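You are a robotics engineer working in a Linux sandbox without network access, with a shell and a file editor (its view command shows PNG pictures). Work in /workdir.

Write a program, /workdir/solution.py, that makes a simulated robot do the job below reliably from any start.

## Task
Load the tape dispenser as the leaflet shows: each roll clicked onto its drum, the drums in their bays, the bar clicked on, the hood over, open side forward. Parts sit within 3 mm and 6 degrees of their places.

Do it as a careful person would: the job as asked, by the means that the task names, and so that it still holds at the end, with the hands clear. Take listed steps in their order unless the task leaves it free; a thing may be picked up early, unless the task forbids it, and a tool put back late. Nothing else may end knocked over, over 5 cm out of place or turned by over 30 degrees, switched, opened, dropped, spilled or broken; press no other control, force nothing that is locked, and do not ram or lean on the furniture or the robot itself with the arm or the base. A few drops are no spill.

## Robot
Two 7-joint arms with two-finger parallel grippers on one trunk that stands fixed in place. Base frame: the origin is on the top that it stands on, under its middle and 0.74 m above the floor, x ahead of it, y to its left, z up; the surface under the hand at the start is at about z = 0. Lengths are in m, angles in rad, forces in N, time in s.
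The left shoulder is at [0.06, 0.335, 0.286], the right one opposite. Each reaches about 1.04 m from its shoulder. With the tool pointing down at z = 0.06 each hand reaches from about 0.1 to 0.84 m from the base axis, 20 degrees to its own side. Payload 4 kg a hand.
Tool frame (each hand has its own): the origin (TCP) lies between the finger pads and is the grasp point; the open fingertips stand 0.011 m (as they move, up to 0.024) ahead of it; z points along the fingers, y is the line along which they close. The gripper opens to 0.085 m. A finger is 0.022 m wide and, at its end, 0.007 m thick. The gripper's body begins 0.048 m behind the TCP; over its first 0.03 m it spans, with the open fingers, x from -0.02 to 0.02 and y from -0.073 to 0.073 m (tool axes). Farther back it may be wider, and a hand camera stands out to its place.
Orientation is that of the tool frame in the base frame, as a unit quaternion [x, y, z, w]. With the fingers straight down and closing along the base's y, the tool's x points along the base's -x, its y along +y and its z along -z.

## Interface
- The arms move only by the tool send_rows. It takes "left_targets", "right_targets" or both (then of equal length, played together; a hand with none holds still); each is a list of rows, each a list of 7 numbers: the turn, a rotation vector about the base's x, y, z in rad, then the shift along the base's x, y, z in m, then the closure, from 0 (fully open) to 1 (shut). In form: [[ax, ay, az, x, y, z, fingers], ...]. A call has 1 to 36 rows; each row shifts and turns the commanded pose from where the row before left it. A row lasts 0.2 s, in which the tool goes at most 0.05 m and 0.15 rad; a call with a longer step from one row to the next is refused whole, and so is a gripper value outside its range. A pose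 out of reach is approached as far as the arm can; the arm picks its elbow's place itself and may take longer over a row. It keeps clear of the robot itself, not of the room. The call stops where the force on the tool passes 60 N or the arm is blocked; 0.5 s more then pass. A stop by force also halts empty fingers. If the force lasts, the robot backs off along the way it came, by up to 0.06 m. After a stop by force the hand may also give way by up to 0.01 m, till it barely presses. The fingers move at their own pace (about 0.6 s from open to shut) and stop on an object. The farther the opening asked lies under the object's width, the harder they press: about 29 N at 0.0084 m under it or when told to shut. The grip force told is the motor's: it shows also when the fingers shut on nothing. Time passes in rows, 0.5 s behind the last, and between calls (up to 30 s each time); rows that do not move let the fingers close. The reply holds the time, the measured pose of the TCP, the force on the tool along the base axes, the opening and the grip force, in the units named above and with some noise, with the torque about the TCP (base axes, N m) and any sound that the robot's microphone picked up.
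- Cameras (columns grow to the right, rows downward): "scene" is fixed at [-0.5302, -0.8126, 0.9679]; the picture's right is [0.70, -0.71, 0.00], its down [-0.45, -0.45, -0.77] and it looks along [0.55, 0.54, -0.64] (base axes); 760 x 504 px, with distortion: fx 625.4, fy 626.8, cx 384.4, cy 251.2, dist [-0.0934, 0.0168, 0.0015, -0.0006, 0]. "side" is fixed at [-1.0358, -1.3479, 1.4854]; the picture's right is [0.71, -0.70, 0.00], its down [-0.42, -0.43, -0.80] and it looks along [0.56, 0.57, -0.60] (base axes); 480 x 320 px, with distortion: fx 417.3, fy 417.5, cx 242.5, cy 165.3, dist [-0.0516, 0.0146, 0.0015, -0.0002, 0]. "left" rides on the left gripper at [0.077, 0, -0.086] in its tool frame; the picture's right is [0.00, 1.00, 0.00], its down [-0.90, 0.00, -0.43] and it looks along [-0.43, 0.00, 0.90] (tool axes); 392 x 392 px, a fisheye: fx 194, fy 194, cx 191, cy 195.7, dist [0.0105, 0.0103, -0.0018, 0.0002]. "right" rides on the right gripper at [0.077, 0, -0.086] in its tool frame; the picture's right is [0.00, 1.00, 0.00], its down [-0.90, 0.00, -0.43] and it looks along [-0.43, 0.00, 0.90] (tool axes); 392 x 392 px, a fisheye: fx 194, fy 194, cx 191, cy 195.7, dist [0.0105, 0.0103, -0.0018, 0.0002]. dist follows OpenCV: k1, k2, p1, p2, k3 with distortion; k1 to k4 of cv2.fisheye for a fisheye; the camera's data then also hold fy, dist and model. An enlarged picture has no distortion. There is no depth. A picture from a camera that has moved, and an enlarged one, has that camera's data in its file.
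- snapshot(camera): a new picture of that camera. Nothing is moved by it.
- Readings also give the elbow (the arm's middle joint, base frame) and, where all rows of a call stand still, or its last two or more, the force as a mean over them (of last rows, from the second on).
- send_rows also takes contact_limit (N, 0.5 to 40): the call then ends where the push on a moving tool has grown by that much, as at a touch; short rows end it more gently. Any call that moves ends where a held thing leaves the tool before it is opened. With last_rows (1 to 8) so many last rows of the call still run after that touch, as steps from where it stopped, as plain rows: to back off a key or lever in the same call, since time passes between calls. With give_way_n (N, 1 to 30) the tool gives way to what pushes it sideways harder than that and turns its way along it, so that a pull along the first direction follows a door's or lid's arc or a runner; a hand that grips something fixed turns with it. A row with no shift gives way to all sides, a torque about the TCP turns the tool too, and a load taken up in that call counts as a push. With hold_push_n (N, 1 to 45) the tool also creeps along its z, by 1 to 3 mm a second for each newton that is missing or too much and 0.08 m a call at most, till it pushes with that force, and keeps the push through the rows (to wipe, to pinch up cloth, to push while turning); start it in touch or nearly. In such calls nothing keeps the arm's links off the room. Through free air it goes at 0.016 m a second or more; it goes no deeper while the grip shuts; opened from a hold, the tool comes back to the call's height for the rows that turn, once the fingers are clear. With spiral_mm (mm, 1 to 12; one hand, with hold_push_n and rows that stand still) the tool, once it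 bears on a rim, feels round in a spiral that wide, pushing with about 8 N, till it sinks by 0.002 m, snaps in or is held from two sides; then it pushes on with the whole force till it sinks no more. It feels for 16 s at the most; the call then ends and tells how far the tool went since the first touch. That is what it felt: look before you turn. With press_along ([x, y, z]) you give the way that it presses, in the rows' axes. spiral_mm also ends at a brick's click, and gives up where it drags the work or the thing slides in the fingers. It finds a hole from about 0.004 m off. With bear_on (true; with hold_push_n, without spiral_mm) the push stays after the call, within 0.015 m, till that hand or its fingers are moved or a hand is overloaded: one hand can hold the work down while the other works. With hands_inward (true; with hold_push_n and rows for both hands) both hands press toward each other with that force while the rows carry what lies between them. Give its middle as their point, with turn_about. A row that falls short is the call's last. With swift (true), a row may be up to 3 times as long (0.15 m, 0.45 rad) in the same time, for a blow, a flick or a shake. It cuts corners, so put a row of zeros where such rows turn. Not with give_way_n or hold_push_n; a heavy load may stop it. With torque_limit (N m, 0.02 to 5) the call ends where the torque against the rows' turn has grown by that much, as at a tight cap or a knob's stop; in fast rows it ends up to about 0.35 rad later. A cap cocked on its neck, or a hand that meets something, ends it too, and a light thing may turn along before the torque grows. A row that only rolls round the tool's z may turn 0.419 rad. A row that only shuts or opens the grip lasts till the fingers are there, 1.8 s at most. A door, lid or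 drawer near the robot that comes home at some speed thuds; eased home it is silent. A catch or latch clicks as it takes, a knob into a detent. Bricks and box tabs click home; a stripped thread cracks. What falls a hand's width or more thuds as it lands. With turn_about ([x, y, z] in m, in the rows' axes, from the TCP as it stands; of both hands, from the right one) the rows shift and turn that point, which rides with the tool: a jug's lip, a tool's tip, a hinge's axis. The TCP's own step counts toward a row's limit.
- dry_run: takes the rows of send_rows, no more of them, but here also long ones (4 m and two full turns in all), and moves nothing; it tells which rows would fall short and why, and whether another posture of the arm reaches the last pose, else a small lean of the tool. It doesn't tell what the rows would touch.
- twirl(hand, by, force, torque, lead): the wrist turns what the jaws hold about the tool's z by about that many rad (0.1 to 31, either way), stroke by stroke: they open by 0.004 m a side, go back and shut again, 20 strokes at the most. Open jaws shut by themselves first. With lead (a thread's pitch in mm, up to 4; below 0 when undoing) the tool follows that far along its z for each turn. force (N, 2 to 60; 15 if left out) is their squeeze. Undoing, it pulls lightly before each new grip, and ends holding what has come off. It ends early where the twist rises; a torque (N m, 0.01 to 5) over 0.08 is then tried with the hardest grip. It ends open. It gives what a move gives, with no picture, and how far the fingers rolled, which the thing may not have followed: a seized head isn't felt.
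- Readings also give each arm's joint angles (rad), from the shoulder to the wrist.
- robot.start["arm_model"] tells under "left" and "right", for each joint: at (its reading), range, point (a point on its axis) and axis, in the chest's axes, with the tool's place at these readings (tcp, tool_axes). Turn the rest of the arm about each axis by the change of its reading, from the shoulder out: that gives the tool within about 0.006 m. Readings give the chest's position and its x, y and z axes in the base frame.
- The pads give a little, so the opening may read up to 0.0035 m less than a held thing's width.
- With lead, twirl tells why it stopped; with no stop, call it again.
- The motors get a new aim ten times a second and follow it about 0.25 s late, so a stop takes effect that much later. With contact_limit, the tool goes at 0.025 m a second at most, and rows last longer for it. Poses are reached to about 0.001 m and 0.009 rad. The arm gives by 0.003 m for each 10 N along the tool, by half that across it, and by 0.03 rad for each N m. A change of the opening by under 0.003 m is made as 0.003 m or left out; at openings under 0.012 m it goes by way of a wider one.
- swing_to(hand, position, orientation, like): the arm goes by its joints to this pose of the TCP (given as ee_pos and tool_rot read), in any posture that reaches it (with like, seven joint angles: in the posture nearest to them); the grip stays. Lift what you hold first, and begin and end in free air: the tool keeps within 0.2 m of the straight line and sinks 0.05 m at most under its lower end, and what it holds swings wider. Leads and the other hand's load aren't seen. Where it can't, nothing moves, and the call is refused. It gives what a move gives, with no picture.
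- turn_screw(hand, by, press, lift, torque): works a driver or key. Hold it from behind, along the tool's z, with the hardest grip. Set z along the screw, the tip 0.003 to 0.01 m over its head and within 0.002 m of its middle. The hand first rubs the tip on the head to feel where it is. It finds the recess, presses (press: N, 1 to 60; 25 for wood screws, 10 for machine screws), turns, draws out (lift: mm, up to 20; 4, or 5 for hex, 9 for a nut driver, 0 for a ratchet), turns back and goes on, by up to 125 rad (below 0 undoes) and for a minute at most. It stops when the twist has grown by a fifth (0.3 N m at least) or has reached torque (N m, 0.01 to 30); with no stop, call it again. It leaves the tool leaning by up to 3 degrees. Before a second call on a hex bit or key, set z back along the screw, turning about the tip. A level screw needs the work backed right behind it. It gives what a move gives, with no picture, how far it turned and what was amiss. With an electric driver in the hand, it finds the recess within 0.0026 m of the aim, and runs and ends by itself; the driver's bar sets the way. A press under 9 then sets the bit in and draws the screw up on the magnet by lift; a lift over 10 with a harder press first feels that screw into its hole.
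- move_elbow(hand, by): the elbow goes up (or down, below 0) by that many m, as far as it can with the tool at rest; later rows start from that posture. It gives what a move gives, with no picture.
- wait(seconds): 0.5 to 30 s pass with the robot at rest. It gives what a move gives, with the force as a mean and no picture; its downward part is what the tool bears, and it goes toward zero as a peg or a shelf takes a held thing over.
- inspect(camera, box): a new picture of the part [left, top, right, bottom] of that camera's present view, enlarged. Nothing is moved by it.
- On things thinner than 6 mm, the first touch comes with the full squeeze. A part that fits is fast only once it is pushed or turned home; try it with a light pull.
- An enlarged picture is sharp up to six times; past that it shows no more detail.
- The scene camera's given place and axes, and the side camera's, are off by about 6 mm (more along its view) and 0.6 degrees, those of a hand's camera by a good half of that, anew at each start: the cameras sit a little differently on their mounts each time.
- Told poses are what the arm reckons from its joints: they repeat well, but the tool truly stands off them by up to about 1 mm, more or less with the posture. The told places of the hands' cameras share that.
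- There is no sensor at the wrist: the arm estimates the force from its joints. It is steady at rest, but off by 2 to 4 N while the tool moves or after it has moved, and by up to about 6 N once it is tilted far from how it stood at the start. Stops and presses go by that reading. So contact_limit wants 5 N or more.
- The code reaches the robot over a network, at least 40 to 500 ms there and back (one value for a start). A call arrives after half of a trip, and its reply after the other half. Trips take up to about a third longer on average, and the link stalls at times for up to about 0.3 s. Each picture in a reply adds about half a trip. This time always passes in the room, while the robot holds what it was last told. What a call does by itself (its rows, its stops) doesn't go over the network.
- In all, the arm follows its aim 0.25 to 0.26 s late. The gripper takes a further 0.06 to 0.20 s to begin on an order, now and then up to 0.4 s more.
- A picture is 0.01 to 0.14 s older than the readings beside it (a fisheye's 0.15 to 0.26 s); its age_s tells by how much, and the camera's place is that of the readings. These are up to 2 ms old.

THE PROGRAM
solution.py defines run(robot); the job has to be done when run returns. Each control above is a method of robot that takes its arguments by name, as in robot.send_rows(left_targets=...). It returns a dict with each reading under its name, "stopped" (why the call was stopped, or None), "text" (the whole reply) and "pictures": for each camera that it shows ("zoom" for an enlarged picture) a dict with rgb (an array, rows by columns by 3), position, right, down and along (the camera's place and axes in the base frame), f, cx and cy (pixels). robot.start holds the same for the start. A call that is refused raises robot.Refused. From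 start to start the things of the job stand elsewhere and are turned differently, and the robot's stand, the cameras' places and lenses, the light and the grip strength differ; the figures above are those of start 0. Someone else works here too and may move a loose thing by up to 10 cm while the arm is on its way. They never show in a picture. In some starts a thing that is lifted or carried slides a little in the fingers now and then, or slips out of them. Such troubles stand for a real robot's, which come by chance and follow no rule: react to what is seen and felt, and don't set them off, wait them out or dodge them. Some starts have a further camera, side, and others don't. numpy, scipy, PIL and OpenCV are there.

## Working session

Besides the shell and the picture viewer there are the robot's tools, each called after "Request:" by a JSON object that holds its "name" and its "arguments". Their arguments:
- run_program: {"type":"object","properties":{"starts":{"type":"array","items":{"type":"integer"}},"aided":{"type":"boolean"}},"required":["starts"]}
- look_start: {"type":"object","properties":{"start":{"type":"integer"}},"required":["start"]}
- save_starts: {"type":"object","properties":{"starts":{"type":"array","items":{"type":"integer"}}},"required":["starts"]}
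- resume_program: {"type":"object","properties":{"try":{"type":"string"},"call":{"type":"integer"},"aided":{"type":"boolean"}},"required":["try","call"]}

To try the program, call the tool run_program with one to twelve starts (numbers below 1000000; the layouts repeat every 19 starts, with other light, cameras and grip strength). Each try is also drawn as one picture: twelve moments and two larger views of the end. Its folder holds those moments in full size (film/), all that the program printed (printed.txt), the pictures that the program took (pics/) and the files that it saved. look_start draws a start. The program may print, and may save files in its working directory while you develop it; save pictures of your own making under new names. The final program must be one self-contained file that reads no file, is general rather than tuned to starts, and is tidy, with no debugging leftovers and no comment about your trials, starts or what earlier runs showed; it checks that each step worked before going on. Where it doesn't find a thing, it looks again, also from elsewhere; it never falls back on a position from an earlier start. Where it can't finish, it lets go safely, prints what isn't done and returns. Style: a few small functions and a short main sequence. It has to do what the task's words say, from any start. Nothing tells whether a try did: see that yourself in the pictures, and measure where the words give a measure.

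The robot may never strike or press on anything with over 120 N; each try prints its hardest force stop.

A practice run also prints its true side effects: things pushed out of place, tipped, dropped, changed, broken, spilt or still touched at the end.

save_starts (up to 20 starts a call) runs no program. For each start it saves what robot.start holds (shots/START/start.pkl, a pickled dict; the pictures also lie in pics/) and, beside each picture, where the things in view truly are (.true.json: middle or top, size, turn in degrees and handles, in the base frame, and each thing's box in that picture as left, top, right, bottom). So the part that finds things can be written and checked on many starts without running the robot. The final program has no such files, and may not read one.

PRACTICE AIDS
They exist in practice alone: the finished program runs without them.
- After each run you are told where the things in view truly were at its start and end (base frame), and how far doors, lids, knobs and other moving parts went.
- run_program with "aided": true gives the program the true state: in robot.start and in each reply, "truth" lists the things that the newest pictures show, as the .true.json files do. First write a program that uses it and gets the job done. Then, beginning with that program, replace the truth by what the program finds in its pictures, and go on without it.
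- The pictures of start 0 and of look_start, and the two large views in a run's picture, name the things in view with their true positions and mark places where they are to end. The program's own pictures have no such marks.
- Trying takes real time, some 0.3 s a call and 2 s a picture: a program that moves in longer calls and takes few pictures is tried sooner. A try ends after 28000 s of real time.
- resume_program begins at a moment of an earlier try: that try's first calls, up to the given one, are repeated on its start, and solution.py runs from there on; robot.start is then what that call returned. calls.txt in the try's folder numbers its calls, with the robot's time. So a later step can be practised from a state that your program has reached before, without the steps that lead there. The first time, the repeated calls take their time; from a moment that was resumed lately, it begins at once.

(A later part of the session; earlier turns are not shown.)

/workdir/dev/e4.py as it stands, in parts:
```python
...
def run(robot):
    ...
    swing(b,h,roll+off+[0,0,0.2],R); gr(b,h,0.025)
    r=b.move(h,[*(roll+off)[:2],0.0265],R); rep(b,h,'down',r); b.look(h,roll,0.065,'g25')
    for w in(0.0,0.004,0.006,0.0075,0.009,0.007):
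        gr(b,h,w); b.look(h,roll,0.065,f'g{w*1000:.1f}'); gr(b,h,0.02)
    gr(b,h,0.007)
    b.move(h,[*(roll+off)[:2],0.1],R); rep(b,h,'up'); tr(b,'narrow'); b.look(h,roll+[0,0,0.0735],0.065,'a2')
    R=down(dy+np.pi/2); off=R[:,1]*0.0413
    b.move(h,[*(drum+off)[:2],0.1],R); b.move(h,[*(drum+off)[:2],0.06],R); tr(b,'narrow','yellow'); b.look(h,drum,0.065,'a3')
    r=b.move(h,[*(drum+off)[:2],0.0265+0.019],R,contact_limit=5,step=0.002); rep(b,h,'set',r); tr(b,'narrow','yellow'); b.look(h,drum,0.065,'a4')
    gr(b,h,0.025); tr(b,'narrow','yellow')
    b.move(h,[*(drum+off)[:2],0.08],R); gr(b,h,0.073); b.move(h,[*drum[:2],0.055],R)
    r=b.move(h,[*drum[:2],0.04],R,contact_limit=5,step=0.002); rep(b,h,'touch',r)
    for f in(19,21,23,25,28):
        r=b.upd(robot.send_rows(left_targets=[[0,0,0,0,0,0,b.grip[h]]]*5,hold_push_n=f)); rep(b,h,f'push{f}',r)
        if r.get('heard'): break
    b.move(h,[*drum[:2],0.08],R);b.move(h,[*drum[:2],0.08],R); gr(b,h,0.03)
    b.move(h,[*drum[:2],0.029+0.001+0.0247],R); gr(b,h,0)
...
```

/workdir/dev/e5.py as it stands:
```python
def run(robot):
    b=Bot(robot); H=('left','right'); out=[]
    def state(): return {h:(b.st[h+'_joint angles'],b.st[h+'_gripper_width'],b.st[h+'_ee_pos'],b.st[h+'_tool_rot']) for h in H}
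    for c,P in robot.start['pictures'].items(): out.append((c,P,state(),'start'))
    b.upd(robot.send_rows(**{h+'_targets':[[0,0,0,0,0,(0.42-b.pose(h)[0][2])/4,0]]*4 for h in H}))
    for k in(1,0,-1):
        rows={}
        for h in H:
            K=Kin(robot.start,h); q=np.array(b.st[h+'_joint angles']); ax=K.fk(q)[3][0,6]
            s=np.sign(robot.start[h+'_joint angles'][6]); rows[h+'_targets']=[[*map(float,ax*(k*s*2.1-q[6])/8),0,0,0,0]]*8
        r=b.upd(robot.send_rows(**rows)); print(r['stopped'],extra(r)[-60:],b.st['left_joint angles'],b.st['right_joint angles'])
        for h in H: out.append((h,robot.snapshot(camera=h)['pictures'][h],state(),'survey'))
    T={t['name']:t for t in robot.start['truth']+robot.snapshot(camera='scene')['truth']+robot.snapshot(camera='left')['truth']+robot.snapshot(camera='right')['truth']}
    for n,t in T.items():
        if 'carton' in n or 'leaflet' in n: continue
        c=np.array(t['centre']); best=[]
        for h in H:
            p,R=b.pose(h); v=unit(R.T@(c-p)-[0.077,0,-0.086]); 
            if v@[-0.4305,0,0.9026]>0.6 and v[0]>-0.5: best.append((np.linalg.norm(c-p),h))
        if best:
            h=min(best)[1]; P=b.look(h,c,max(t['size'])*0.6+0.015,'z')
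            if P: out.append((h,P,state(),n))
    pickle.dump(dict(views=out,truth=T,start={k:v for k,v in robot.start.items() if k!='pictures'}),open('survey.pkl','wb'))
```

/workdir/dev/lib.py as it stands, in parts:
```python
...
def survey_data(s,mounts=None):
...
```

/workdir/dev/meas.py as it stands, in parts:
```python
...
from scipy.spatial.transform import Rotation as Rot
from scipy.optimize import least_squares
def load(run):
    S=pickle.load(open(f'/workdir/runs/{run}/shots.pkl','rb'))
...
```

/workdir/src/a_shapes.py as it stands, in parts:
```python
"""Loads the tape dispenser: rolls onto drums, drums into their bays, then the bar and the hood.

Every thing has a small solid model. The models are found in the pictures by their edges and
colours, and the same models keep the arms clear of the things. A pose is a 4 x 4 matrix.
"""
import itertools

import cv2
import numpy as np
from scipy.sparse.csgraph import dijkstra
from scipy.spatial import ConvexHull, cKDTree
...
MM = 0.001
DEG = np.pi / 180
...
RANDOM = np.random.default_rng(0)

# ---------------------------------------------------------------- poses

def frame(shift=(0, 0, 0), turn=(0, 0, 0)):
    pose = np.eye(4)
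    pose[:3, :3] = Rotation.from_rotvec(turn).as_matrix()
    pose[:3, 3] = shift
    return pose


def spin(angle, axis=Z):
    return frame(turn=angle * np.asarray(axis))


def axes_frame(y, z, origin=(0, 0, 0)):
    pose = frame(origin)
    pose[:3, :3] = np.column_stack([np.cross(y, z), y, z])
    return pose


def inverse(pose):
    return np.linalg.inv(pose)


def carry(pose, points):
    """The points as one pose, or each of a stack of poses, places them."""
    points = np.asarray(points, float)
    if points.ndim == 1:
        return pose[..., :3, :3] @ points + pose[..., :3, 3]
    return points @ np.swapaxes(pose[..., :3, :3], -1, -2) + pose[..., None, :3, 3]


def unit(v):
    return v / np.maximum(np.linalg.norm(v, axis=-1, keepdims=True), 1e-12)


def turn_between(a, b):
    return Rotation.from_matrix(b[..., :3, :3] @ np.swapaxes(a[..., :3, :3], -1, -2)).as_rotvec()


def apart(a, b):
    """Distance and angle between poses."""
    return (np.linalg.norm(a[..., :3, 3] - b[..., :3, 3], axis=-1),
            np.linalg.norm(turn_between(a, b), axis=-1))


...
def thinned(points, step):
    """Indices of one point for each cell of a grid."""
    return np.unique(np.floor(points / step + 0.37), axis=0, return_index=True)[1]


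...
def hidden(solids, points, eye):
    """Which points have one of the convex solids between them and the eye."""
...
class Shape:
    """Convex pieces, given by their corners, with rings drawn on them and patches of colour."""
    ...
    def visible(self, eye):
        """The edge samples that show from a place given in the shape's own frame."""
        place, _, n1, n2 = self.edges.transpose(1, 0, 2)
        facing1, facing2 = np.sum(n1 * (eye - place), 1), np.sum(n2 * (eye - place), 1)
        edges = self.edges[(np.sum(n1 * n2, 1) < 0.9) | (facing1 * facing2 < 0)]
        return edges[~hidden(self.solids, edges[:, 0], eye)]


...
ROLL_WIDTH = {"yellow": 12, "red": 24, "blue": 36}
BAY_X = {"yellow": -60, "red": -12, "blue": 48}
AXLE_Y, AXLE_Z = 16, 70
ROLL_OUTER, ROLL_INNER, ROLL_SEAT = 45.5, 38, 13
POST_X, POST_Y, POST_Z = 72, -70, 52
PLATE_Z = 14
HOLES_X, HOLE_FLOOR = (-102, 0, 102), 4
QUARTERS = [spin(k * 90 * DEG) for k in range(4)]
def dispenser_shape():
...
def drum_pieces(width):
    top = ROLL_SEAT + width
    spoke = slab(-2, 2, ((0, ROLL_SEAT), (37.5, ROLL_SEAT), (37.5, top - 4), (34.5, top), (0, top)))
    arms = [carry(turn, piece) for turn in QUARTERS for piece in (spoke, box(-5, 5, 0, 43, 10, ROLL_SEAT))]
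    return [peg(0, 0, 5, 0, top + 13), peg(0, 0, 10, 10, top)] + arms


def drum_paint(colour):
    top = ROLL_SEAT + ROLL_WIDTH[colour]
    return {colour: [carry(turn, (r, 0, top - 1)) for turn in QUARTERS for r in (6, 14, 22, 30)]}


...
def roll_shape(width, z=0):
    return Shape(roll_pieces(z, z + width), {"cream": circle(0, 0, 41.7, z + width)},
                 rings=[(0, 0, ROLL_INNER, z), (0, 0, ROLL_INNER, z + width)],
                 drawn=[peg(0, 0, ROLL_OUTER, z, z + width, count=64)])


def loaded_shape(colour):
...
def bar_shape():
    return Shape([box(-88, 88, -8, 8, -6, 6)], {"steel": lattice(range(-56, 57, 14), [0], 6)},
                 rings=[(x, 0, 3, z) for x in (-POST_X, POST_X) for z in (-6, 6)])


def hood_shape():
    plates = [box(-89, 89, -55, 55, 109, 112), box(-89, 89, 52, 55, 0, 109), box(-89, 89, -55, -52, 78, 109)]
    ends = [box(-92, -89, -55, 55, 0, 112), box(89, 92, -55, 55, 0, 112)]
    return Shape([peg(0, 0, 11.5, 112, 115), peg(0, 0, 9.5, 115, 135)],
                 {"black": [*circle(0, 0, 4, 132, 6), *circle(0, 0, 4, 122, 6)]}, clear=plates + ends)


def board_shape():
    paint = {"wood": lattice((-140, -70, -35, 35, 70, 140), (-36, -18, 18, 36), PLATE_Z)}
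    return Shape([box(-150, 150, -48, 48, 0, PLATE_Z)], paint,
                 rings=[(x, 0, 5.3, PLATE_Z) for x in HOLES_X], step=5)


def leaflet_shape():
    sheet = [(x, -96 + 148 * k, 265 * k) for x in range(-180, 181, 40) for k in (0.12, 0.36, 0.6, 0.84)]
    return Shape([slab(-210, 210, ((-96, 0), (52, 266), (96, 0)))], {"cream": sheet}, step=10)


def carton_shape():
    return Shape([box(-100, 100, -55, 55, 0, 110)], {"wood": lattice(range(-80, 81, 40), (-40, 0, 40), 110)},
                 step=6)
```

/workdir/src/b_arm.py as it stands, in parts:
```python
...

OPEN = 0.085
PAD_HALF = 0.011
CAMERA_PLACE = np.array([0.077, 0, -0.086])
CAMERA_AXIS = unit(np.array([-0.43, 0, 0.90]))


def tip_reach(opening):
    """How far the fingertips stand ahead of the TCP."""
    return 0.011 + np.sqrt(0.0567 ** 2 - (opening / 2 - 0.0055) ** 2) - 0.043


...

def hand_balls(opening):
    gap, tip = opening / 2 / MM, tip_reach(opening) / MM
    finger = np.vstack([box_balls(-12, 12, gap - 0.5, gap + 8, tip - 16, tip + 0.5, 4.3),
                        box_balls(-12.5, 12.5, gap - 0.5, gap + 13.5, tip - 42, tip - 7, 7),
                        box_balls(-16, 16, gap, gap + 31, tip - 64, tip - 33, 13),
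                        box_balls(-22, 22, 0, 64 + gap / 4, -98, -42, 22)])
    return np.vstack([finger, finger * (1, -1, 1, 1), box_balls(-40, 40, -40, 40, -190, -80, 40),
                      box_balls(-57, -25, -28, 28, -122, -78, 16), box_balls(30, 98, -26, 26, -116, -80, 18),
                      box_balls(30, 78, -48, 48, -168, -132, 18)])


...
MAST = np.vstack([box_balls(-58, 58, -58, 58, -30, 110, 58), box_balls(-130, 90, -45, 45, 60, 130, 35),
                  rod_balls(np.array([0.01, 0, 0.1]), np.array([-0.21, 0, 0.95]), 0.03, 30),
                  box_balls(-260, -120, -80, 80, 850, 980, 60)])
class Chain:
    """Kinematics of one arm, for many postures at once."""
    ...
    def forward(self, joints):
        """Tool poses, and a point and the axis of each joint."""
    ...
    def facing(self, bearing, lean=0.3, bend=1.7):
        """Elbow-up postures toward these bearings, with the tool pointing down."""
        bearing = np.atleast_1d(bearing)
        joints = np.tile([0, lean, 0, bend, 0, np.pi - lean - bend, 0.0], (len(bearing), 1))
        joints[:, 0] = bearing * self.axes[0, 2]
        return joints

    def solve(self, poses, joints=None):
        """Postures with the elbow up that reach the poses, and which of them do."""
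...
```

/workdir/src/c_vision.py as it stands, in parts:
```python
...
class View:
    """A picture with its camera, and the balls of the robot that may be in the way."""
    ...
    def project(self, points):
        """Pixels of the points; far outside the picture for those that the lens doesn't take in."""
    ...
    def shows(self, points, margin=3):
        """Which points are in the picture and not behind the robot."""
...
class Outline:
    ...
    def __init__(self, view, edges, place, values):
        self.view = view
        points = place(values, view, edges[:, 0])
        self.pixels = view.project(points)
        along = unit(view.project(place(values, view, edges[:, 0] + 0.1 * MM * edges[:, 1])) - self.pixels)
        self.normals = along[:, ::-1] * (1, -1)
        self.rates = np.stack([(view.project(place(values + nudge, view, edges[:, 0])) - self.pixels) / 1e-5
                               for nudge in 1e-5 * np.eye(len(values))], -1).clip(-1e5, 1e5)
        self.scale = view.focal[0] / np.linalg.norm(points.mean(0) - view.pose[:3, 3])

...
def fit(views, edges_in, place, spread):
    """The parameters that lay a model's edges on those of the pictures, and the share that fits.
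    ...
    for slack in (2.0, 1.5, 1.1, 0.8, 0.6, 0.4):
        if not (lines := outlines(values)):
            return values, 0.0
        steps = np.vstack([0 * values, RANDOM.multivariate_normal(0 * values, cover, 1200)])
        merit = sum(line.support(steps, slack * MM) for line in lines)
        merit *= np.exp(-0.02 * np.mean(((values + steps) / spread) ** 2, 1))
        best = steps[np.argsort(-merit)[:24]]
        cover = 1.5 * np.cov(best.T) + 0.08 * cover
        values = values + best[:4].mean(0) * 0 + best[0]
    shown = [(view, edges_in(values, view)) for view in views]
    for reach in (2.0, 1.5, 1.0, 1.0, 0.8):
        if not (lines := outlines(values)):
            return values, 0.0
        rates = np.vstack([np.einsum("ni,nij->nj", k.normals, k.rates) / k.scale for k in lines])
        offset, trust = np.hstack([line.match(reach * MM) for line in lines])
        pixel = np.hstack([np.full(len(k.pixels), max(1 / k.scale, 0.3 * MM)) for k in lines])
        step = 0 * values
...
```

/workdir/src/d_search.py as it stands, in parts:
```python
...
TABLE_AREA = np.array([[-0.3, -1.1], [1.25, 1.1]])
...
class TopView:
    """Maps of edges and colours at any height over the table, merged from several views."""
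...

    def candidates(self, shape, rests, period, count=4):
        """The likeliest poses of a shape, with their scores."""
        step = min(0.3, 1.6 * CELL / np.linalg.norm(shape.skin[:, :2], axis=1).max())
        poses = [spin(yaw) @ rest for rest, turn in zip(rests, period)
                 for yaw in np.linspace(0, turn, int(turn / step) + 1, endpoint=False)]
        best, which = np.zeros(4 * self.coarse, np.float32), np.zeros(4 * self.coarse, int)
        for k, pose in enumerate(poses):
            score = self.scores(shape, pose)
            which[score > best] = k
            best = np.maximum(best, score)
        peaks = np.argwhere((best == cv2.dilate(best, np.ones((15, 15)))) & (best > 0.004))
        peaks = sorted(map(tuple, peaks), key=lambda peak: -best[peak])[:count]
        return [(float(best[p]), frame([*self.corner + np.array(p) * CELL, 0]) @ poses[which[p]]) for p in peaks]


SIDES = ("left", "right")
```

```bash
cd /workdir && python3 - <<'E'
s=open('src/d_search.py').read()
s=s.replace('\n\nSIDES = ("left", "right")\n','\n')
open('src/d_search.py','w').write(s)
s=open('src/b_arm.py').read()
s=s.replace('OPEN = 0.085','SIDES = ("left", "right")\nOPEN = 0.085').replace('CAMERA_AXIS = unit(np.array([-0.43, 0, 0.90]))\n','')
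open('src/b_arm.py','w').write(s)
s=open('src/a_shapes.py').read()
s=s.replace("import itertools\n","import itertools\nfrom collections import namedtuple\nfrom functools import lru_cache\n")
s=s.replace('''# ---------------------------------------------------------------- poses
''','''class Trouble(Exception):
    """A step didn't work out."""


class Missing(Trouble):
    """A thing can't be found."""


# ---------------------------------------------------------------- poses
''')
s=s.replace('''def axes_frame(''','''def raised(pose, height):
    return frame(height * Z) @ pose


def axes_frame(''')
open('src/a_shapes.py','w').write(s)
E
cat > src/e_things.py <<'E'
# ---------------------------------------------------------------- the things and how they are held

Grasp = namedtuple("Grasp", "tool width opening cost")
# Poses in the frame of a base thing, and the heights over them at which the aim is checked.
Goal = namedtuple("Goal", "base poses stages")


def yaws(step):
    return [spin(angle * DEG) for angle in range(0, 360, step)]


def pinches(point, into, closing, width, opening, tilts, copies, cost=0.0):
    """Grasps with the lowest corner of the pads at a point (mm), leaning by these degrees."""
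    grasps = []
    for tilt, across in itertools.product(sorted({*tilts, *-np.array(tilts)}), (closing, -closing)):
        z = carry(spin(tilt * DEG, across), into)
        x = np.cross(across, z)
        lead = PAD_HALF * np.sign(tilt) * (x - np.cross(across, into) * max(0, 1 - abs(tilt) / 45))
        tool = axes_frame(across, z, np.array(point) * MM + lead - tip_reach(width * MM) * z)
        grasps += [Grasp(copy @ tool, width * MM, opening * MM, cost + 0.6 * (tilt / 45) ** 2) for copy in copies]
    return grasps


def stub_grasps(width):
    half_turn = yaws(15)[:12]
    return (pinches((0, 0, ROLL_SEAT + width + 2), -Z, Y, 10, 32, (0, 15, 30, 45, 58), half_turn)
            + pinches((0, 0, 8), Z, Y, 10, 32, (0, 30), half_turn))


def face_grasps(width):
    copies = [quarter @ spin(turn * DEG) for quarter in QUARTERS for turn in (35, 45, 55)]
    return pinches((30, 0, ROLL_SEAT + width / 2), -X, Z, width, width + 16, (0,), copies)


def wall_grasps(width):
    flip = frame((0, 0, width * MM), np.pi * X)
    return pinches((0, 41.7, max(2, width - 13)), -Z, Y, 7.5, 24, (0, 15, 30, 45, 58),
                   yaws(15) + [turn @ flip for turn in yaws(15)])


def rim_presses(width):
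    return pinches((0, 0, ROLL_SEAT + width), -Z, Y, 74, 74, (0, 15, 30, 45), yaws(15)[:12])


def bar_grasps():
    flips = [np.eye(4), spin(np.pi, X)]
    tilts = (0, 15, 30, 45)
    return (pinches((0, 0, -4), -Z, Y, 16, 36, tilts, flips) + pinches((0, 6, 0), Y, Z, 12, 32, tilts, flips, 1)
            + [grasp for x in (-40, 40) for grasp in pinches((x, 0, -4), -Z, Y, 16, 36, tilts, flips, 2)])


class Thing:
    """A thing's model, the ways it can lie (tilt, turn and period in degrees), and where it is."""

    def __init__(self, name, shape, rests, grasps=(), twin=None, soft=False):
        self.name, self.shape, self.grasps, self.soft = name, shape, list(grasps), soft
        self.twin = twin
        self.rests = []
        for tilt, turn, period in rests:
            pose = spin(tilt * DEG, X) @ spin(turn * DEG)
            self.rests.append((raised(pose, -carry(pose, shape.skin)[:, 2].min()), period * DEG))
        self.middle = (shape.skin.min(0) + shape.skin.max(0)) / 2
        self.probes = shape.skin[thinned(shape.skin, np.ptp(shape.skin, axis=0).max() / 14)]
        self.pose, self.sure = None, False

    @property
    def centre(self):
        return carry(self.pose, self.middle)


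def make_things():
    about = spin(np.pi)
    knob = pinches((0, 0, 118), -Z, Y, 19, 40, (0, 15, 30, 45), yaws(15)[:12])
    things = [Thing("leaflet", leaflet_shape(), [(0, 0, 360)]),
              Thing("carton", carton_shape(), [(0, 0, 180)]),
              Thing("dispenser", dispenser_shape(), [(0, 0, 360)], twin=about),
              Thing("board", board_shape(), [(0, 0, 180)]),
              Thing("hood", hood_shape(), [(0, 0, 180)], knob, twin=about),
              Thing("bar", bar_shape(), [(0, 0, 180), (90, 0, 180)], bar_grasps())]
    for colour, width in ROLL_WIDTH.items():
        fallen = [(tilt, 45, 360) for tilt in (19, 98, 148)]
        wheel = [(tilt, turn, 360) for tilt in (19, 90, 162) for turn in (0, 45)]
        things += [Thing(f"{colour} drum", Shape(drum_pieces(width), drum_paint(colour), step=2.5),
                         [(0, 0, 90), (180, 0, 90), *fallen], stub_grasps(width)),
                   Thing(f"{width} mm roll", roll_shape(width), [(0, 0, 1), (90, 0, 180)], wall_grasps(width),
                         soft=True),
                   Thing(f"loaded {colour} drum", loaded_shape(colour), [(0, 0, 90), (180, 0, 90), *wheel],
                         stub_grasps(width) + face_grasps(width))]
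    return {thing.name: thing for thing in things}


E
cat > src/f_hand.py <<'E'
# ---------------------------------------------------------------- moving

class Hand:
    """One arm: its readings, its moves and what it holds."""

    def __init__(self, bench, side):
        self.bench, self.side = bench, side
        self.chain = Chain(bench.robot.start, side)
        self.asked = self.opening
        self.load, self.grip, self.width = None, None, 0
        self.shunned = []

    def reading(self, name):
        return self.bench.state[f"{self.side}_{name}"]

    @property
    def pose(self):
        return frame(self.reading("ee_pos"), Rotation.from_quat(self.reading("tool_rot")).as_rotvec())

    @property
    def joints(self):
        return np.array(self.reading("joint angles"))

    @property
    def opening(self):
        return float(np.clip(self.reading("gripper_width"), 0, OPEN))

    @property
    def other(self):
        return next(hand for hand in self.bench.hands if hand is not self)

    def carried(self):
        """The hand and its load as balls in the tool's frame."""
        if not self.load:
            return hand_balls(self.opening)
        points = carry(self.grip, self.load.probes)
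        return np.vstack([hand_balls(self.opening), np.c_[points, np.full(len(points), 4 * MM)]])

    def body(self):
        return self.chain.balls(self.joints, hand_balls(self.opening))[0]

    def send(self, steps, **limits):
        rows = [[*map(float, step), 1 - self.asked / OPEN] for step in steps]
        return self.bench.call("send_rows", **{f"{self.side}_targets": rows}, **limits)

    def set_opening(self, opening):
        if abs(opening - self.asked) > 1e-4:
            self.asked = opening
            self.send([np.zeros(6)])

    def move(self, pose, speed=0.025, **limits):
        """Goes straight to the pose; tells whether the move was stopped."""
        way = np.r_[turn_between(self.pose, pose), pose[:3, 3] - self.pose[:3, 3]]
        count = int(max(np.linalg.norm(way[:3]) / 0.1, np.linalg.norm(way[3:]) / speed)) + 1
        return bool(self.send([way / count] * min(count, 36), **limits)["stopped"])

    def reach(self, pose, **limits):
        """A straight move that has to arrive."""
        for _ in range(3):
            self.move(pose, **limits)
            self.check_load()
            distance, angle = apart(self.pose, pose)
            if distance < 3 * MM and angle < 2 * DEG:
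                return
        self.shunned.append(pose)
        raise Trouble(f"the {self.side} hand was held up")

    def swing(self, joints, halvings=2):
        """Goes by the joints, in legs that are short enough to follow the planned way."""
        for goal in np.linspace(self.joints, joints, int(np.abs(joints - self.joints).max() / 1.3) + 2)[1:]:
            pose = self.chain.forward(goal)[0][0]
            try:
                self.bench.call("swing_to", hand=self.side, position=pose[:3, 3].tolist(), like=goal.tolist(),
                                orientation=Rotation.from_matrix(pose[:3, :3]).as_quat().tolist())
            except self.bench.robot.Refused:
                if halvings:
                    self.swing((self.joints + goal) / 2, halvings - 1)
                    self.swing(goal, halvings - 1)
            self.check_load()
            if apart(self.pose, pose)[0] > 0.015:
                raise Trouble(f"the {self.side} arm didn't get through")

    def push_down(self, force):
        """Presses with a force; tells whether something clicked."""
        reply = self.send([np.zeros(6)] * 5, hold_push_n=force, press_along=[0, 0, -1])
        return "snap" in str(reply.get("heard"))

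    def take_hold(self, thing, grasp):
        self.set_opening(0)
        if abs(self.opening - grasp.width) > 3.5 * MM:
            self.set_opening(grasp.opening)
            thing.sure = False
            raise Trouble(f"the fingers missed the {thing.name}")
        self.load, self.grip, self.width = thing, inverse(self.pose) @ thing.pose, self.opening

    def let_go(self, opening):
        self.set_opening(opening)
        self.load = None

    def check_load(self):
        if self.load and self.opening < self.width / 2:
            thing, self.load = self.load, None
            thing.pose, thing.sure = raised(thing.pose, -thing.pose[2, 3]), False
            raise Trouble(f"the {thing.name} slipped out")


class Room:
    """What one arm has to keep clear of."""

    def __init__(self, hand, without=(), other_arm=True):
        self.hand, things = hand, hand.bench.things
        skins = [carry(t.pose, t.shape.skin) for t in things.values()
                 if t.pose is not None and t is not hand.load and t not in without]
        self.things = cKDTree(np.vstack(skins + [-Z]))
        self.balls = np.vstack([MAST, hand.other.chain.column] + [hand.other.body()] * other_arm)
        self.body = cKDTree(self.balls[:, :3])
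        self.wall = hand.bench.wall()

    def gaps(self, joints, carried):
        """For each posture the least gap to anything but the table, and the height of its lowest point."""
        balls = self.hand.chain.balls(joints, carried)
        centres, radii = balls[..., :3], balls[..., 3]
        distance, nearest = self.body.query(centres, k=3, distance_upper_bound=0.2)
        gap = (distance - self.balls[nearest.clip(0, len(self.balls) - 1), 3]).min(-1)
        gap = np.minimum(gap, self.things.query(centres, distance_upper_bound=0.12, eps=0.02)[0])
        gap = np.minimum(gap, centres @ self.wall[:3] + self.wall[3])
        own = np.concatenate([np.broadcast_to(self.hand.chain.column[::2], (len(balls), 5, 4)), balls[:, :5]], 1)
        far = np.linalg.norm(centres[:, 14:, None] - own[:, None, :, :3], axis=-1) - own[:, None, :, 3]
        gap[:, 14:] = np.minimum(gap[:, 14:], far.min(-1))
        return (gap - radii).min(1).clip(None, 0.06), (centres[..., 2] - radii).min(1)

    def rate(self, tools, carried, ways=(), least=3 * MM):
        """Cost of each tool pose, come to from these offsets, and the posture at the farthest offset."""
        chain, hand = self.hand.chain, self.hand
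        _, first, copies = np.unique(tools[:, :3].round(4) + 0.0, axis=0, return_index=True, return_inverse=True)
        tools = tools[first]
        joints, fine = chain.solve(tools)
        cost = np.where(fine, 0.7 * (np.arccos(-tools[:, 2, 2].clip(-1, 1)) / (45 * DEG)) ** 2, np.inf)
        for pose in hand.shunned:
            distance, angle = apart(tools, pose)
            cost += 3 * np.exp(-(distance / 0.15) ** 2 - (angle / 0.5) ** 2)
        for way in (0 * Z, *ways):
            left = np.flatnonzero(cost < np.inf)
            if not len(left):
                break
            poses = tools[left]
            poses[:, :3, 3] += way
            reached, fine = chain.solve(poses, joints[left]) if way.any() else (joints[left], True)
            gap, lowest = self.gaps(reached, carried)
            fine &= (np.abs(reached - joints[left]).max(1) < 0.9) & (gap > least) & (lowest > 0)
            crowding = 3 * np.exp(-gap.clip(0) / 0.006) + 0.8 * np.exp(-gap.clip(0) / 0.03)
            cost[left] += np.where(fine, (crowding + strain(reached)) / (1 + len(ways)) ** 0.5, np.inf)
            joints[left] = reached
        cost += 0.06 * np.abs(joints - hand.joints).max(1)
        return cost[copies.ravel()], joints[copies.ravel()]

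    def route(self, goal):
        """Postures that lead to the goal through free air, high over the table."""
        start, carried = self.hand.joints, self.hand.carried()
        gap, lowest = self.gaps(np.array([start, goal]), carried)
        margin = np.minimum(0.022, np.minimum(0.7 * gap, gap - 2 * MM))
        floor = np.minimum(self.hand.bench.floor, lowest - 0.008)

        def free(joints):
            ends = np.abs(joints[:, None] - [start, goal]).max(-1) < 0.35
            gaps, heights = self.gaps(joints, carried)
            return (gaps > np.where(ends, margin, 0.022).min(1)) & (heights > floor.min())

        def leg_free(a, b):
            return free(np.linspace(a, b, int(np.abs(b - a) @ (25, 25, 15, 20, 10, 10, 4)) + 2)).all()

        if leg_free(start, goal):
            return [goal]
        between = start + RANDOM.uniform(-0.1, 1.1, (500, 1)) * (goal - start)
        drawn_in = self.hand.chain.facing(0, -0.1)[0] - between
        between += RANDOM.uniform(0, 1, (500, 1)) * drawn_in * (0, 1, 1, 1, 1, 1, 0)
        between += RANDOM.normal(size=(500, 7)) * (0.3, 0.2, 0.05, 0.25, 0.2, 0.3, 0.3) * RANDOM.uniform(0, 1.3, (500, 1))
        between = between.clip(self.hand.chain.limits[:, 0] + 0.1, self.hand.chain.limits[:, 1] - 0.1)
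        nodes = np.vstack([start, goal, between[free(between)][:200]])
        lengths, checked = cdist(*[nodes * (1, 1, 0.7, 0.8, 0.5, 0.5, 0.2)] * 2) + 0.15, set()
        for _ in range(600):
            before = dijkstra(lengths, indices=1, return_predecessors=True)[1]
            path = [0]
            while path[-1] > 1 or len(path) == 1:
                path.append(before[path[-1]])
            if path[-1] < 0:
                break
            for a, b in zip(path, path[1:]):
                if (a, b) not in checked and not leg_free(nodes[a], nodes[b]):
                    lengths[a, b] = lengths[b, a] = 0
                    break
                checked.add((a, b))
            else:
                return nodes[path[1:]]
        return None


def strain(joints):
    """A cost for postures that are stretched, twisted or near the ends of the joints."""
    size = np.abs(joints)
    return (((0.55 - size[:, 3]).clip(0) / 0.25) ** 2 + ((size[:, 3] - 2.3).clip(0) / 0.2) ** 2
            + ((size[:, 5] - 1.8).clip(0) / 0.2) ** 2 + ((size[:, 6] - 2.4).clip(0) / 0.5) ** 2
            + 2 * size[:, 2] ** 2 + 0.1 * size[:, 4] ** 2 + 0.4 * np.exp(-(size[:, 5] / 0.25) ** 2))


def make_way(hand, postures):
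    """Folds the other arm away if it is near these postures."""
    other = hand.other
    busy = hand.chain.balls(postures, hand.carried()).reshape(-1, 4)[::2]

    def gap(joints):
        balls = other.chain.balls(joints, other.carried())[:, 3::2]
        return np.array([(cdist(b[:, :3], busy[:, :3]) - b[:, 3:] - busy[:, 3]).min() for b in balls])

    if gap(other.joints)[0] > 0.09:
        return
    parks = np.vstack([other.chain.facing(np.arange(-2.1, 2.2, 0.3), lean, 1.65) for lean in (-0.1, -0.35)])
    parks[:, 6] = other.joints[6].clip(-2.5, 2.5)
    room = Room(other)
    cost = 3 * np.exp(-gap(parks) / 0.06) + 0.15 * np.abs(parks - other.joints).max(1)
    cost[room.gaps(parks, other.carried())[0] < 0.03] = np.inf
    for k in np.argsort(cost)[:3]:
        if cost[k] < np.inf and (legs := room.route(parks[k])) is not None:
            for leg in legs:
                other.swing(leg)
            return


def travel(hand, goal, other_stays=False):
    if not other_stays:
        make_way(hand, np.linspace(hand.joints, goal, 5)[1:])
    legs = Room(hand).route(goal)
    try:
        if legs is None:
            raise Trouble(f"no free way for the {hand.side} arm")
        for leg in legs:
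            hand.swing(leg)
    except Trouble:
        hand.shunned.append(hand.chain.forward(goal)[0][0])
        raise


E
cat > src/g_look.py <<'E'
# ---------------------------------------------------------------- looking

# How far a pose may be off: shifts, then turns.
LYING = np.array([5 * MM, 5 * MM, 1.5 * MM, 0.6 * DEG, 0.6 * DEG, 4 * DEG])
LOOSE = np.array([5 * MM, 5 * MM, 5 * MM, 6 * DEG, 6 * DEG, 7 * DEG])
KNOWN = np.array([1.5 * MM, 1.5 * MM, 1.2 * MM, 0.6 * DEG, 0.6 * DEG, 0.8 * DEG])
IN_HAND = np.array([2.5 * MM, 0.8 * MM, 3 * MM, 2 * DEG, 5 * DEG, 2 * DEG])
GOOD_FIT = 0.4


class Bench:
    """The robot, and what is known of the things on the table."""

    def __init__(self, robot):
        self.robot, self.state = robot, dict(robot.start)
        self.hands = [Hand(self, side) for side in SIDES]
        self.mounts = {camera: np.eye(4) for camera in robot.start["pictures"]}
        self.things = make_things()
        self.floor = 0.3
        self.first = {camera: self.view(picture, camera) for camera, picture in robot.start["pictures"].items()}

    def call(self, name, **arguments):
        reply = getattr(self.robot, name)(**arguments)
        self.state.update(reply)
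        for hand in self.hands:
            if hand.load:
                hand.load.pose = hand.pose @ hand.grip
        return reply

    def view(self, picture, camera):
        body = np.vstack([MAST] + [balls for hand in self.hands for balls in (hand.chain.column, hand.body())])
        return View(picture, camera, self.mounts, body)

    def snapshot(self, camera):
        return self.view(self.call("snapshot", camera=camera)["pictures"][camera], camera)

    def foreseen(self, hand):
        """The view that a hand's camera would give now, without a new picture."""
        start = self.first[hand.side]
        told = hand.pose @ frame(CAMERA_PLACE) @ CAMERA_TURN
        picture = dict(self.robot.start["pictures"][hand.side], position=told[:3, 3], rgb=start.rgb,
                       right=told[:3, 0], down=told[:3, 1], along=told[:3, 2])
        return self.view(picture, hand.side)

    def zoom(self, hand, thing):
        """A picture that is filled by the thing."""
        whole = self.foreseen(hand)
        pixels = whole.project(carry(thing.pose, thing.probes))
        pixels = pixels[pixels[:, 0] > -1e3]
        if len(pixels) > 3:
            rim = 0.014 * whole.focal[0] / np.linalg.norm(thing.centre - whole.pose[:3, 3])
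            half = max(np.ptp(pixels, axis=0).max() / 2 + rim, 30)
            middle = ((pixels.min(0) + pixels.max(0)) / 2).clip(half, whole.size - half)
            if half < 125:
                corners = np.r_[middle - half, middle + half].astype(int).tolist()
                return self.view(self.call("inspect", camera=hand.side, box=corners)["pictures"]["zoom"], hand.side)
        return self.snapshot(hand.side)

    def wall(self):
        """A plane behind the leaflet, which stands with its back to the wall."""
        pose = self.things["leaflet"].pose
        if pose is None:
            return np.array([0, 0, 1, 1.0])
        normal = -pose[:3, 1]
        offsets = [0.1 - normal @ pose[:3, 3]] + [0.11 - normal @ hand.chain.points[1] for hand in self.hands]
        return np.r_[normal, max(offsets)]

    def unhidden(self, thing, points, eye, through=()):
        """Which points have no other thing in front of them."""
        free = np.ones(len(points), bool)
        for other in self.things.values():
            if other is not thing and other.pose is not None and other not in through:
                back = inverse(other.pose)
                free &= ~hidden(other.shape.solids, carry(back, points), carry(back, eye))
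        return free


def match_pose(bench, thing, views, guess, spread, pivot=None, shape=None):
    """The pose near a guess at which a thing fits the views, and the share of its edges that do.

    The pose varies in the axes of the pivot. Two more values let a soft ring flatten in the grip.
    """
    shape = shape or thing.shape
    pivot = frame(carry(guess, thing.middle)) if pivot is None else pivot
    local = inverse(pivot) @ guess
    across = np.cross(local[:3, 2], Y)

    def pose_at(values):
        return pivot @ frame(values[:3], values[3:6]) @ local

    def place(values, points):
        points = carry(local, points)
        if len(values) > 6:
            points = points * (1, 1 - values[6], 1) + np.outer((points - local[:3, 3]) @ across, across) * values[7]
        return carry(pivot @ frame(values[:3], values[3:6]), points)

    def edges_in(values, view):
        eye = view.pose[:3, 3]
        edges = shape.visible(carry(inverse(pose_at(values)), eye))
        edges = edges[view.shows(place(values, edges[:, 0]))]
        return edges[bench.unhidden(thing, place(values, edges[:, 0]), eye)]

    values, share = fit(views, edges_in, place, spread)
    return pose_at(values), share


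def locate(bench, hand, thing, *spreads):
    """Takes a close picture and corrects the thing's pose; tells whether it is there."""
    view = bench.zoom(hand, thing)
    for spread in spreads:
        pose, share = match_pose(bench, thing, [view], thing.pose, spread)
        if share > GOOD_FIT:
            thing.pose = pose
            return True
    return False


def locate_load(bench, hand):
    """Measures how the load sits in the fingers."""
    thing, view = hand.load, bench.zoom(hand, hand.load)
    hand.check_load()
    pivot = hand.pose @ frame(Z * (tip_reach(hand.opening) - 5 * MM))
    for widening in (1, 3):
        spread = np.r_[IN_HAND * (widening, 1, widening, 1, widening, 1), [0.07, 0.07] * thing.soft]
        pose, share = match_pose(bench, thing, [view], thing.pose, spread, pivot)
        if share > GOOD_FIT:
            thing.pose, hand.grip = pose, inverse(hand.pose) @ pose
            return True
    return False


def outlooks(point, distances):
    """Tool poses from which the hand's camera looks at a point."""
    directions = [Z] + [carry(turn @ spin(slope * DEG, Y), Z) for slope in (22, 42) for turn in yaws(40)]
    return np.array([axes_frame(unit(np.cross(d, X)), -d, point + distance * d) @ roll @ frame(-CAMERA_PLACE)
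                     for d in directions for distance in distances for roll in yaws(72)])


def go_look(bench, point, distance, earlier, thing=None, hands=None):
    """Brings a camera to a clear view of a point that differs from the earlier ones."""
    tools = outlooks(point, (distance, 1.45 * distance))
    eyes = carry(tools, CAMERA_PLACE)
    cost = 2 * np.linalg.norm(eyes - point, axis=1) / distance
    cost += [4 * np.mean(~bench.unhidden(thing, point + 0.03 * np.array([X, Y, -X, -Y]), eye)) for eye in eyes]
    for view in earlier:
        cost += 2.5 * np.exp(-np.sum((eyes - view.pose[:3, 3]) ** 2, 1) / (0.5 * distance) ** 2)
        cost += 1.5 * np.exp(-apart(tools @ CAMERA_TURN, view.pose)[1] ** 2)
    choices = []
    for hand in hands or bench.hands:
        room = Room(hand, other_arm=False)
        effort, joints = room.rate(tools, hand.carried(), least=0.03)
        effort[carry(tools, hand.carried()[:, :3])[..., 2].min(1) < bench.floor + 0.015] = np.inf
        total = cost + 0.5 * effort + 3 * bool(hand.load) + 0.25 * np.abs(joints - hand.joints).max(1)
        choices += [(total[k], hand, joints[k]) for k in np.argsort(total)[:3] if total[k] < np.inf]
    for _, hand, joints in sorted(choices, key=lambda choice: choice[0]):
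        load = hand.load
        try:
            travel(hand, joints)
            return hand
        except Trouble:
            if hand.load is not load:
                raise
    return None


def in_sight(bench, hand, thing):
    view, points = bench.foreseen(hand), carry(thing.pose, thing.probes)
    ray = view.pose[:3, 3] - thing.centre
    seen = view.shows(points, 12) & bench.unhidden(thing, points, view.pose[:3, 3])
    return seen.mean() > 0.8 and np.linalg.norm(ray) < 0.6 and unit(ray)[2] > 0.6


def study(bench, thing, spread):
    """Checks a supposed pose of a thing in close views, against its look-alikes."""
    views = [bench.zoom(hand, thing) for hand in bench.hands if in_sight(bench, hand, thing)]
    for _ in range(3):
        if len(views) > (thing.twin is not None):
            guesses = [thing.pose] + [thing.pose @ thing.twin for _ in [0] if thing.twin is not None]
            fits = sorted((match_pose(bench, thing, views, guess, spread) for guess in guesses), key=lambda f: -f[1])
            pose, share = fits[0]
            rivals = [f[1] for f in fits[1:]] + [
                match_pose(bench, thing, views, thing.pose, spread, shape=other.shape)[1]
                for other in bench.things.values() if other.soft and thing.soft and other is not thing]
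            lead = share - max(rivals, default=0)
            if share > GOOD_FIT and lead > 0.03:
                thing.pose, thing.sure = pose, True
                return True
            if len(views) > 1 and (share < 0.6 * GOOD_FIT or lead < -0.03):
                break
        if hand := go_look(bench, thing.centre, 0.27, views, thing):
            views.append(bench.zoom(hand, thing))
    return False


def identify(bench, thing, top, fallen):
    """Tries the likeliest places of a thing in a top view."""
    taken = [other.centre for other in bench.things.values()
             if other.sure and other is not thing and other.grasps and other.soft == thing.soft]
    before = thing.pose
    found = top.candidates(thing.shape, thing.rests if fallen else thing.rests[:1])
    found = [(score, pose) for score, pose in found
             if all(np.linalg.norm((carry(pose, thing.middle) - centre)[:2]) > 0.025 for centre in taken)]
    for score, thing.pose in found[:3]:
        if score > 0.3 * found[0][0] and study(bench, thing, LOOSE if fallen else LYING):
            return True
    thing.pose = before
    return False


def screens(bench):
    return [(t.shape.solids, t.pose) for t in map(bench.things.get, ("leaflet", "carton")) if t.pose is not None]


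def sweep(bench, points, distance):
    """Wide pictures of some points, each from a new side."""
    views = []
    for point in points:
        if hand := go_look(bench, point, distance, views):
            views.append(bench.snapshot(hand.side))
    return views


def table_points(bench, offsets):
    return [carry(bench.things["leaflet"].pose, (x, -0.28, 0)) for x in offsets]


def find(bench, thing):
    """Looks for a thing that isn't where it was: near that place, then all over the table."""
    if thing.pose is not None:
        spot = thing.centre * (1, 1, 0)
        top = TopView(sweep(bench, [spot] * 3, 0.36), spot[:2] + [[-0.3], [0.3]], screens(bench))
        if identify(bench, thing, top, fallen=True):
            return
    thing.pose = None
    views = sweep(bench, table_points(bench, np.arange(-0.6, 0.7, 0.2)), 0.4)
    views += [bench.snapshot(camera) for camera in bench.mounts if camera not in SIDES]
    if not identify(bench, thing, TopView(views, TABLE_AREA, screens(bench)), fallen=True):
        raise Missing(f"the {thing.name} can't be found")


def calibrate(bench, hand):
    """Finds how the camera sits on the hand, from views of the dispenser; gives wide pictures too."""
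    dispenser, views, wide, sightings = bench.things["dispenser"], [], [], []
    points = dispenser.probes[::5]
    for distance in (0.3, 0.25, 0.36, 0.25, 0.3, 0.25, 0.36, 0.3):
        if len(sightings) < 5 and go_look(bench, dispenser.centre, distance, views, dispenser, [hand]):
            views.append(bench.zoom(hand, dispenser))
            wide += [bench.snapshot(hand.side)] if len(wide) < 2 else []
            fits = [match_pose(bench, dispenser, views[-1:], dispenser.pose @ turn, LYING * (1, 1, 3, 1, 1, 1))
                    for turn in (np.eye(4), dispenser.twin)[:1 if dispenser.sure else 2]]
            pose, share = max(fits, key=lambda f: f[1])
            if share > GOOD_FIT:
                dispenser.pose, dispenser.sure = pose, True
                sightings.append((views[-1].told, carry(inverse(views[-1].pose) @ pose, points)))
    if len(sightings) < 3:
        raise Trouble(f"the {hand.side} camera got no good views of the dispenser")

    def misses(values):
        truth = carry(dispenser.pose @ frame(values[6:9], values[9:]), points)
        mount = frame(values[:3], values[3:6])
        errors = [(carry(told @ mount, seen) - truth).ravel() / len(points) ** 0.5 for told, seen in sightings]
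        return np.concatenate([*errors, values[:6] * (0.1, 0.1, 0.1, 0.05, 0.05, 0.05)]) / MM

    values = least_squares(misses, np.zeros(12), loss="soft_l1", f_scale=0.1).x
    bench.mounts[hand.side] = frame(values[:3], values[3:6])
    dispenser.pose = dispenser.pose @ frame(values[6:9], values[9:])
    return wide


def first_views(bench):
    """Wide pictures from high up, with the wrists turned three ways."""
    views = list(bench.first.values())
    for hand in bench.hands:
        hand.reach(raised(hand.pose, max(0.35 - hand.pose[2, 3], 0.01)))
    for hand in bench.hands:
        out = (hand.pose[:3, 3] - hand.chain.points[0])[:2]
        joints = hand.chain.facing(np.arctan2(out[1], out[0]), 0.12, 1.3)[0]
        for roll in np.array([2.1, 0, -2.1]) * (1 if hand.joints[6] > 0 else -1):
            joints[6] = roll
            travel(hand, joints)
            views.append(bench.snapshot(hand.side))
    return views


def survey(bench):
    """Finds all the things, and calibrates both hand cameras on the way."""
    things, views = bench.things, first_views(bench)
    top = TopView(views, TABLE_AREA, [])
    for thing in (things["leaflet"], things["dispenser"]):
        found = top.candidates(thing.shape, thing.rests)
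        if not found:
            raise Missing(f"the {thing.name} can't be found")
        fits = [match_pose(bench, thing, [v for v in views if v.camera in SIDES], pose, LYING) for _, pose in found]
        thing.pose = max(fits, key=lambda f: f[1])[0]
    bench.floor = 0.155
    for hand in bench.hands:
        views += calibrate(bench, hand)
    views += sweep(bench, table_points(bench, (-0.55, -0.4, 0.5)), 0.4)
    top = TopView(views, TABLE_AREA, screens(bench))
    for score, pose in top.candidates(things["carton"].shape, things["carton"].rests)[:1]:
        things["carton"].pose = pose if score > 0.15 else None
    loose = [t for t in things.values() if t.pose is None and t.name != "carton" and "loaded" not in t.name]
    for thing in [t for t in loose if not identify(bench, t, top, fallen=False)]:
        find(bench, thing)
    bench.floor = 0.125


E
python3 - <<'E'
s=open('/workdir/src/b_arm.py').read()
s=s.replace('CAMERA_PLACE = np.array([0.077, 0, -0.086])\n','CAMERA_PLACE = np.array([0.077, 0, -0.086])\nCAMERA_TURN = axes_frame(unit(np.array([-0.903, 0, -0.43])), unit(np.array([-0.43, 0, 0.903])))\n')
s=s.replace('def hand_balls(','@lru_cache(maxsize=None)\ndef hand_balls(')
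open('/workdir/src/b_arm.py','w').write(s)
s=open('/workdir/src/a_shapes.py').read()
s=s.replace("from scipy.sparse","from scipy.optimize import least_squares\nfrom scipy.sparse")
open('/workdir/src/a_shapes.py','w').write(s)
s=open('/workdir/src/c_vision.py').read()
s=s.replace("place(values, view, ","place(values, ").replace("place(values + nudge, view, ","place(values + nudge, ").replace("values + best[:4].mean(0) * 0 + best[0]","values + best[0]")
open('/workdir/src/c_vision.py','w').write(s)
s=open('/workdir/src/d_search.py').read()
s=s.replace("def candidates(self, shape, rests, period, count=4)","def candidates(self, shape, rests, count=6)").replace("for rest, turn in zip(rests, period)","for rest, turn in rests")
open('/workdir/src/d_search.py','w').write(s)
E
cat > src/h_job.py <<'E'
# ---------------------------------------------------------------- picking and placing

LIFT = 0.13
HANDOVER_COST = 4.0
PICK_WAYS = (0.05 * Z, LIFT * Z)


def grasp_costs(hand, thing):
    """For each grasp, the cost of taking the thing from where it lies, and the posture over it."""
    tools = thing.pose @ np.array([grasp.tool for grasp in thing.grasps])
    usable = (tools[:, 2, 2] < -0.3) & (np.abs(tools[:, 2, 1]) < 0.2)
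    cost, joints = np.full(len(tools), np.inf), np.zeros((len(tools), 7))
    room = Room(hand, [thing], other_arm=False)
    for opening in {grasp.opening for grasp in thing.grasps}:
        some = usable & [grasp.opening == opening for grasp in thing.grasps]
        if some.any():
            cost[some], joints[some] = room.rate(tools[some], hand_balls(opening), PICK_WAYS)
    return cost + [grasp.cost for grasp in thing.grasps], joints


def goal_costs(hand, thing, grasps, goal):
    """Costs and postures, by grasp and by pose of the goal, of bringing the thing there."""
    tools = (goal.base.pose @ np.array(goal.poses))[None] @ np.array([grasp.tool for grasp in grasps])[:, None]
    cost, joints = np.full(tools.shape[:2], np.inf), np.zeros((*tools.shape[:2], 7))
    room = Room(hand, [thing], other_arm=False)
    for opening in {grasp.opening for grasp in grasps}:
        some = (tools[..., 2, 2] < -0.3) & np.array([[grasp.opening == opening] for grasp in grasps])
        if some.any():
            ways = (goal.stages[0] / 2 * Z, goal.stages[0] * Z)
            cost[some], joints[some] = room.rate(tools[some], hand_balls(opening - 4 * MM), ways, least=0)
    return cost, joints


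def onward_costs(bench, thing, goal):
    """By hand and grasp, the cost of going on to the goal, with a handover or two if need be."""
    direct = {hand: goal_costs(hand, thing, thing.grasps, goal)[0].min(1) for hand in bench.hands}
    passing = HANDOVER_COST * (np.inf if thing.twin is not None else 3 if thing.soft else 1)
    return {hand: np.minimum(direct[hand], min(passing + direct[hand.other].min(), 2 * passing + direct[hand].min()))
            for hand in bench.hands}


def close_in(bench, hand, thing, grasp, way, distances):
    """Comes to a grasp from one side, looking at the thing at each distance, and shuts the fingers."""
    for distance in distances:
        expected = thing.pose
        hand.reach(frame(distance * way) @ thing.pose @ grasp.tool, speed=0.015)
        if not locate(bench, hand, thing, KNOWN * (2, 2, 2, 2, 2, 3), LOOSE) or apart(expected, thing.pose)[0] > 0.015:
            thing.sure = False
            raise Trouble(f"the {thing.name} isn't where it was")
    hand.reach(frame(0.016 * way) @ thing.pose @ grasp.tool)
    hand.reach(thing.pose @ grasp.tool, speed=0.004, contact_limit=7)
    hand.take_hold(thing, grasp)


def pick(bench, thing, goal):
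    onward, choices = onward_costs(bench, thing, goal), []
    for hand in bench.hands:
        cost, joints = grasp_costs(hand, thing)
        k = np.argmin(cost + onward[hand])
        choices.append((cost[k] + onward[hand][k], hand, thing.grasps[k], joints[k]))
    cost, hand, grasp, joints = min(choices, key=lambda choice: choice[0])
    if cost == np.inf:
        raise Trouble(f"no way to carry the {thing.name} to its place")
    hand.set_opening(grasp.opening)
    travel(hand, joints)
    close_in(bench, hand, thing, grasp, Z, (LIFT, 0.04))
    hand.reach(raised(hand.pose, 0.02), speed=0.005)
    hand.reach(raised(hand.pose, LIFT - 0.02), speed=0.015)


def meeting_poses(giver):
    """Tool poses in which a hand holds its load out to the other."""
    toward = np.sign(giver.other.chain.points[0, 1])
    poses = []
    for x, y, z in itertools.product((0.27, 0.38, 0.5), (-0.16, 0, 0.16), (0.24, 0.36)):
        for bearing, slope in itertools.product((40, 80), (0, 45, 80)):
            pointing = carry(spin(toward * bearing * DEG) @ spin(slope * DEG, Y), X)
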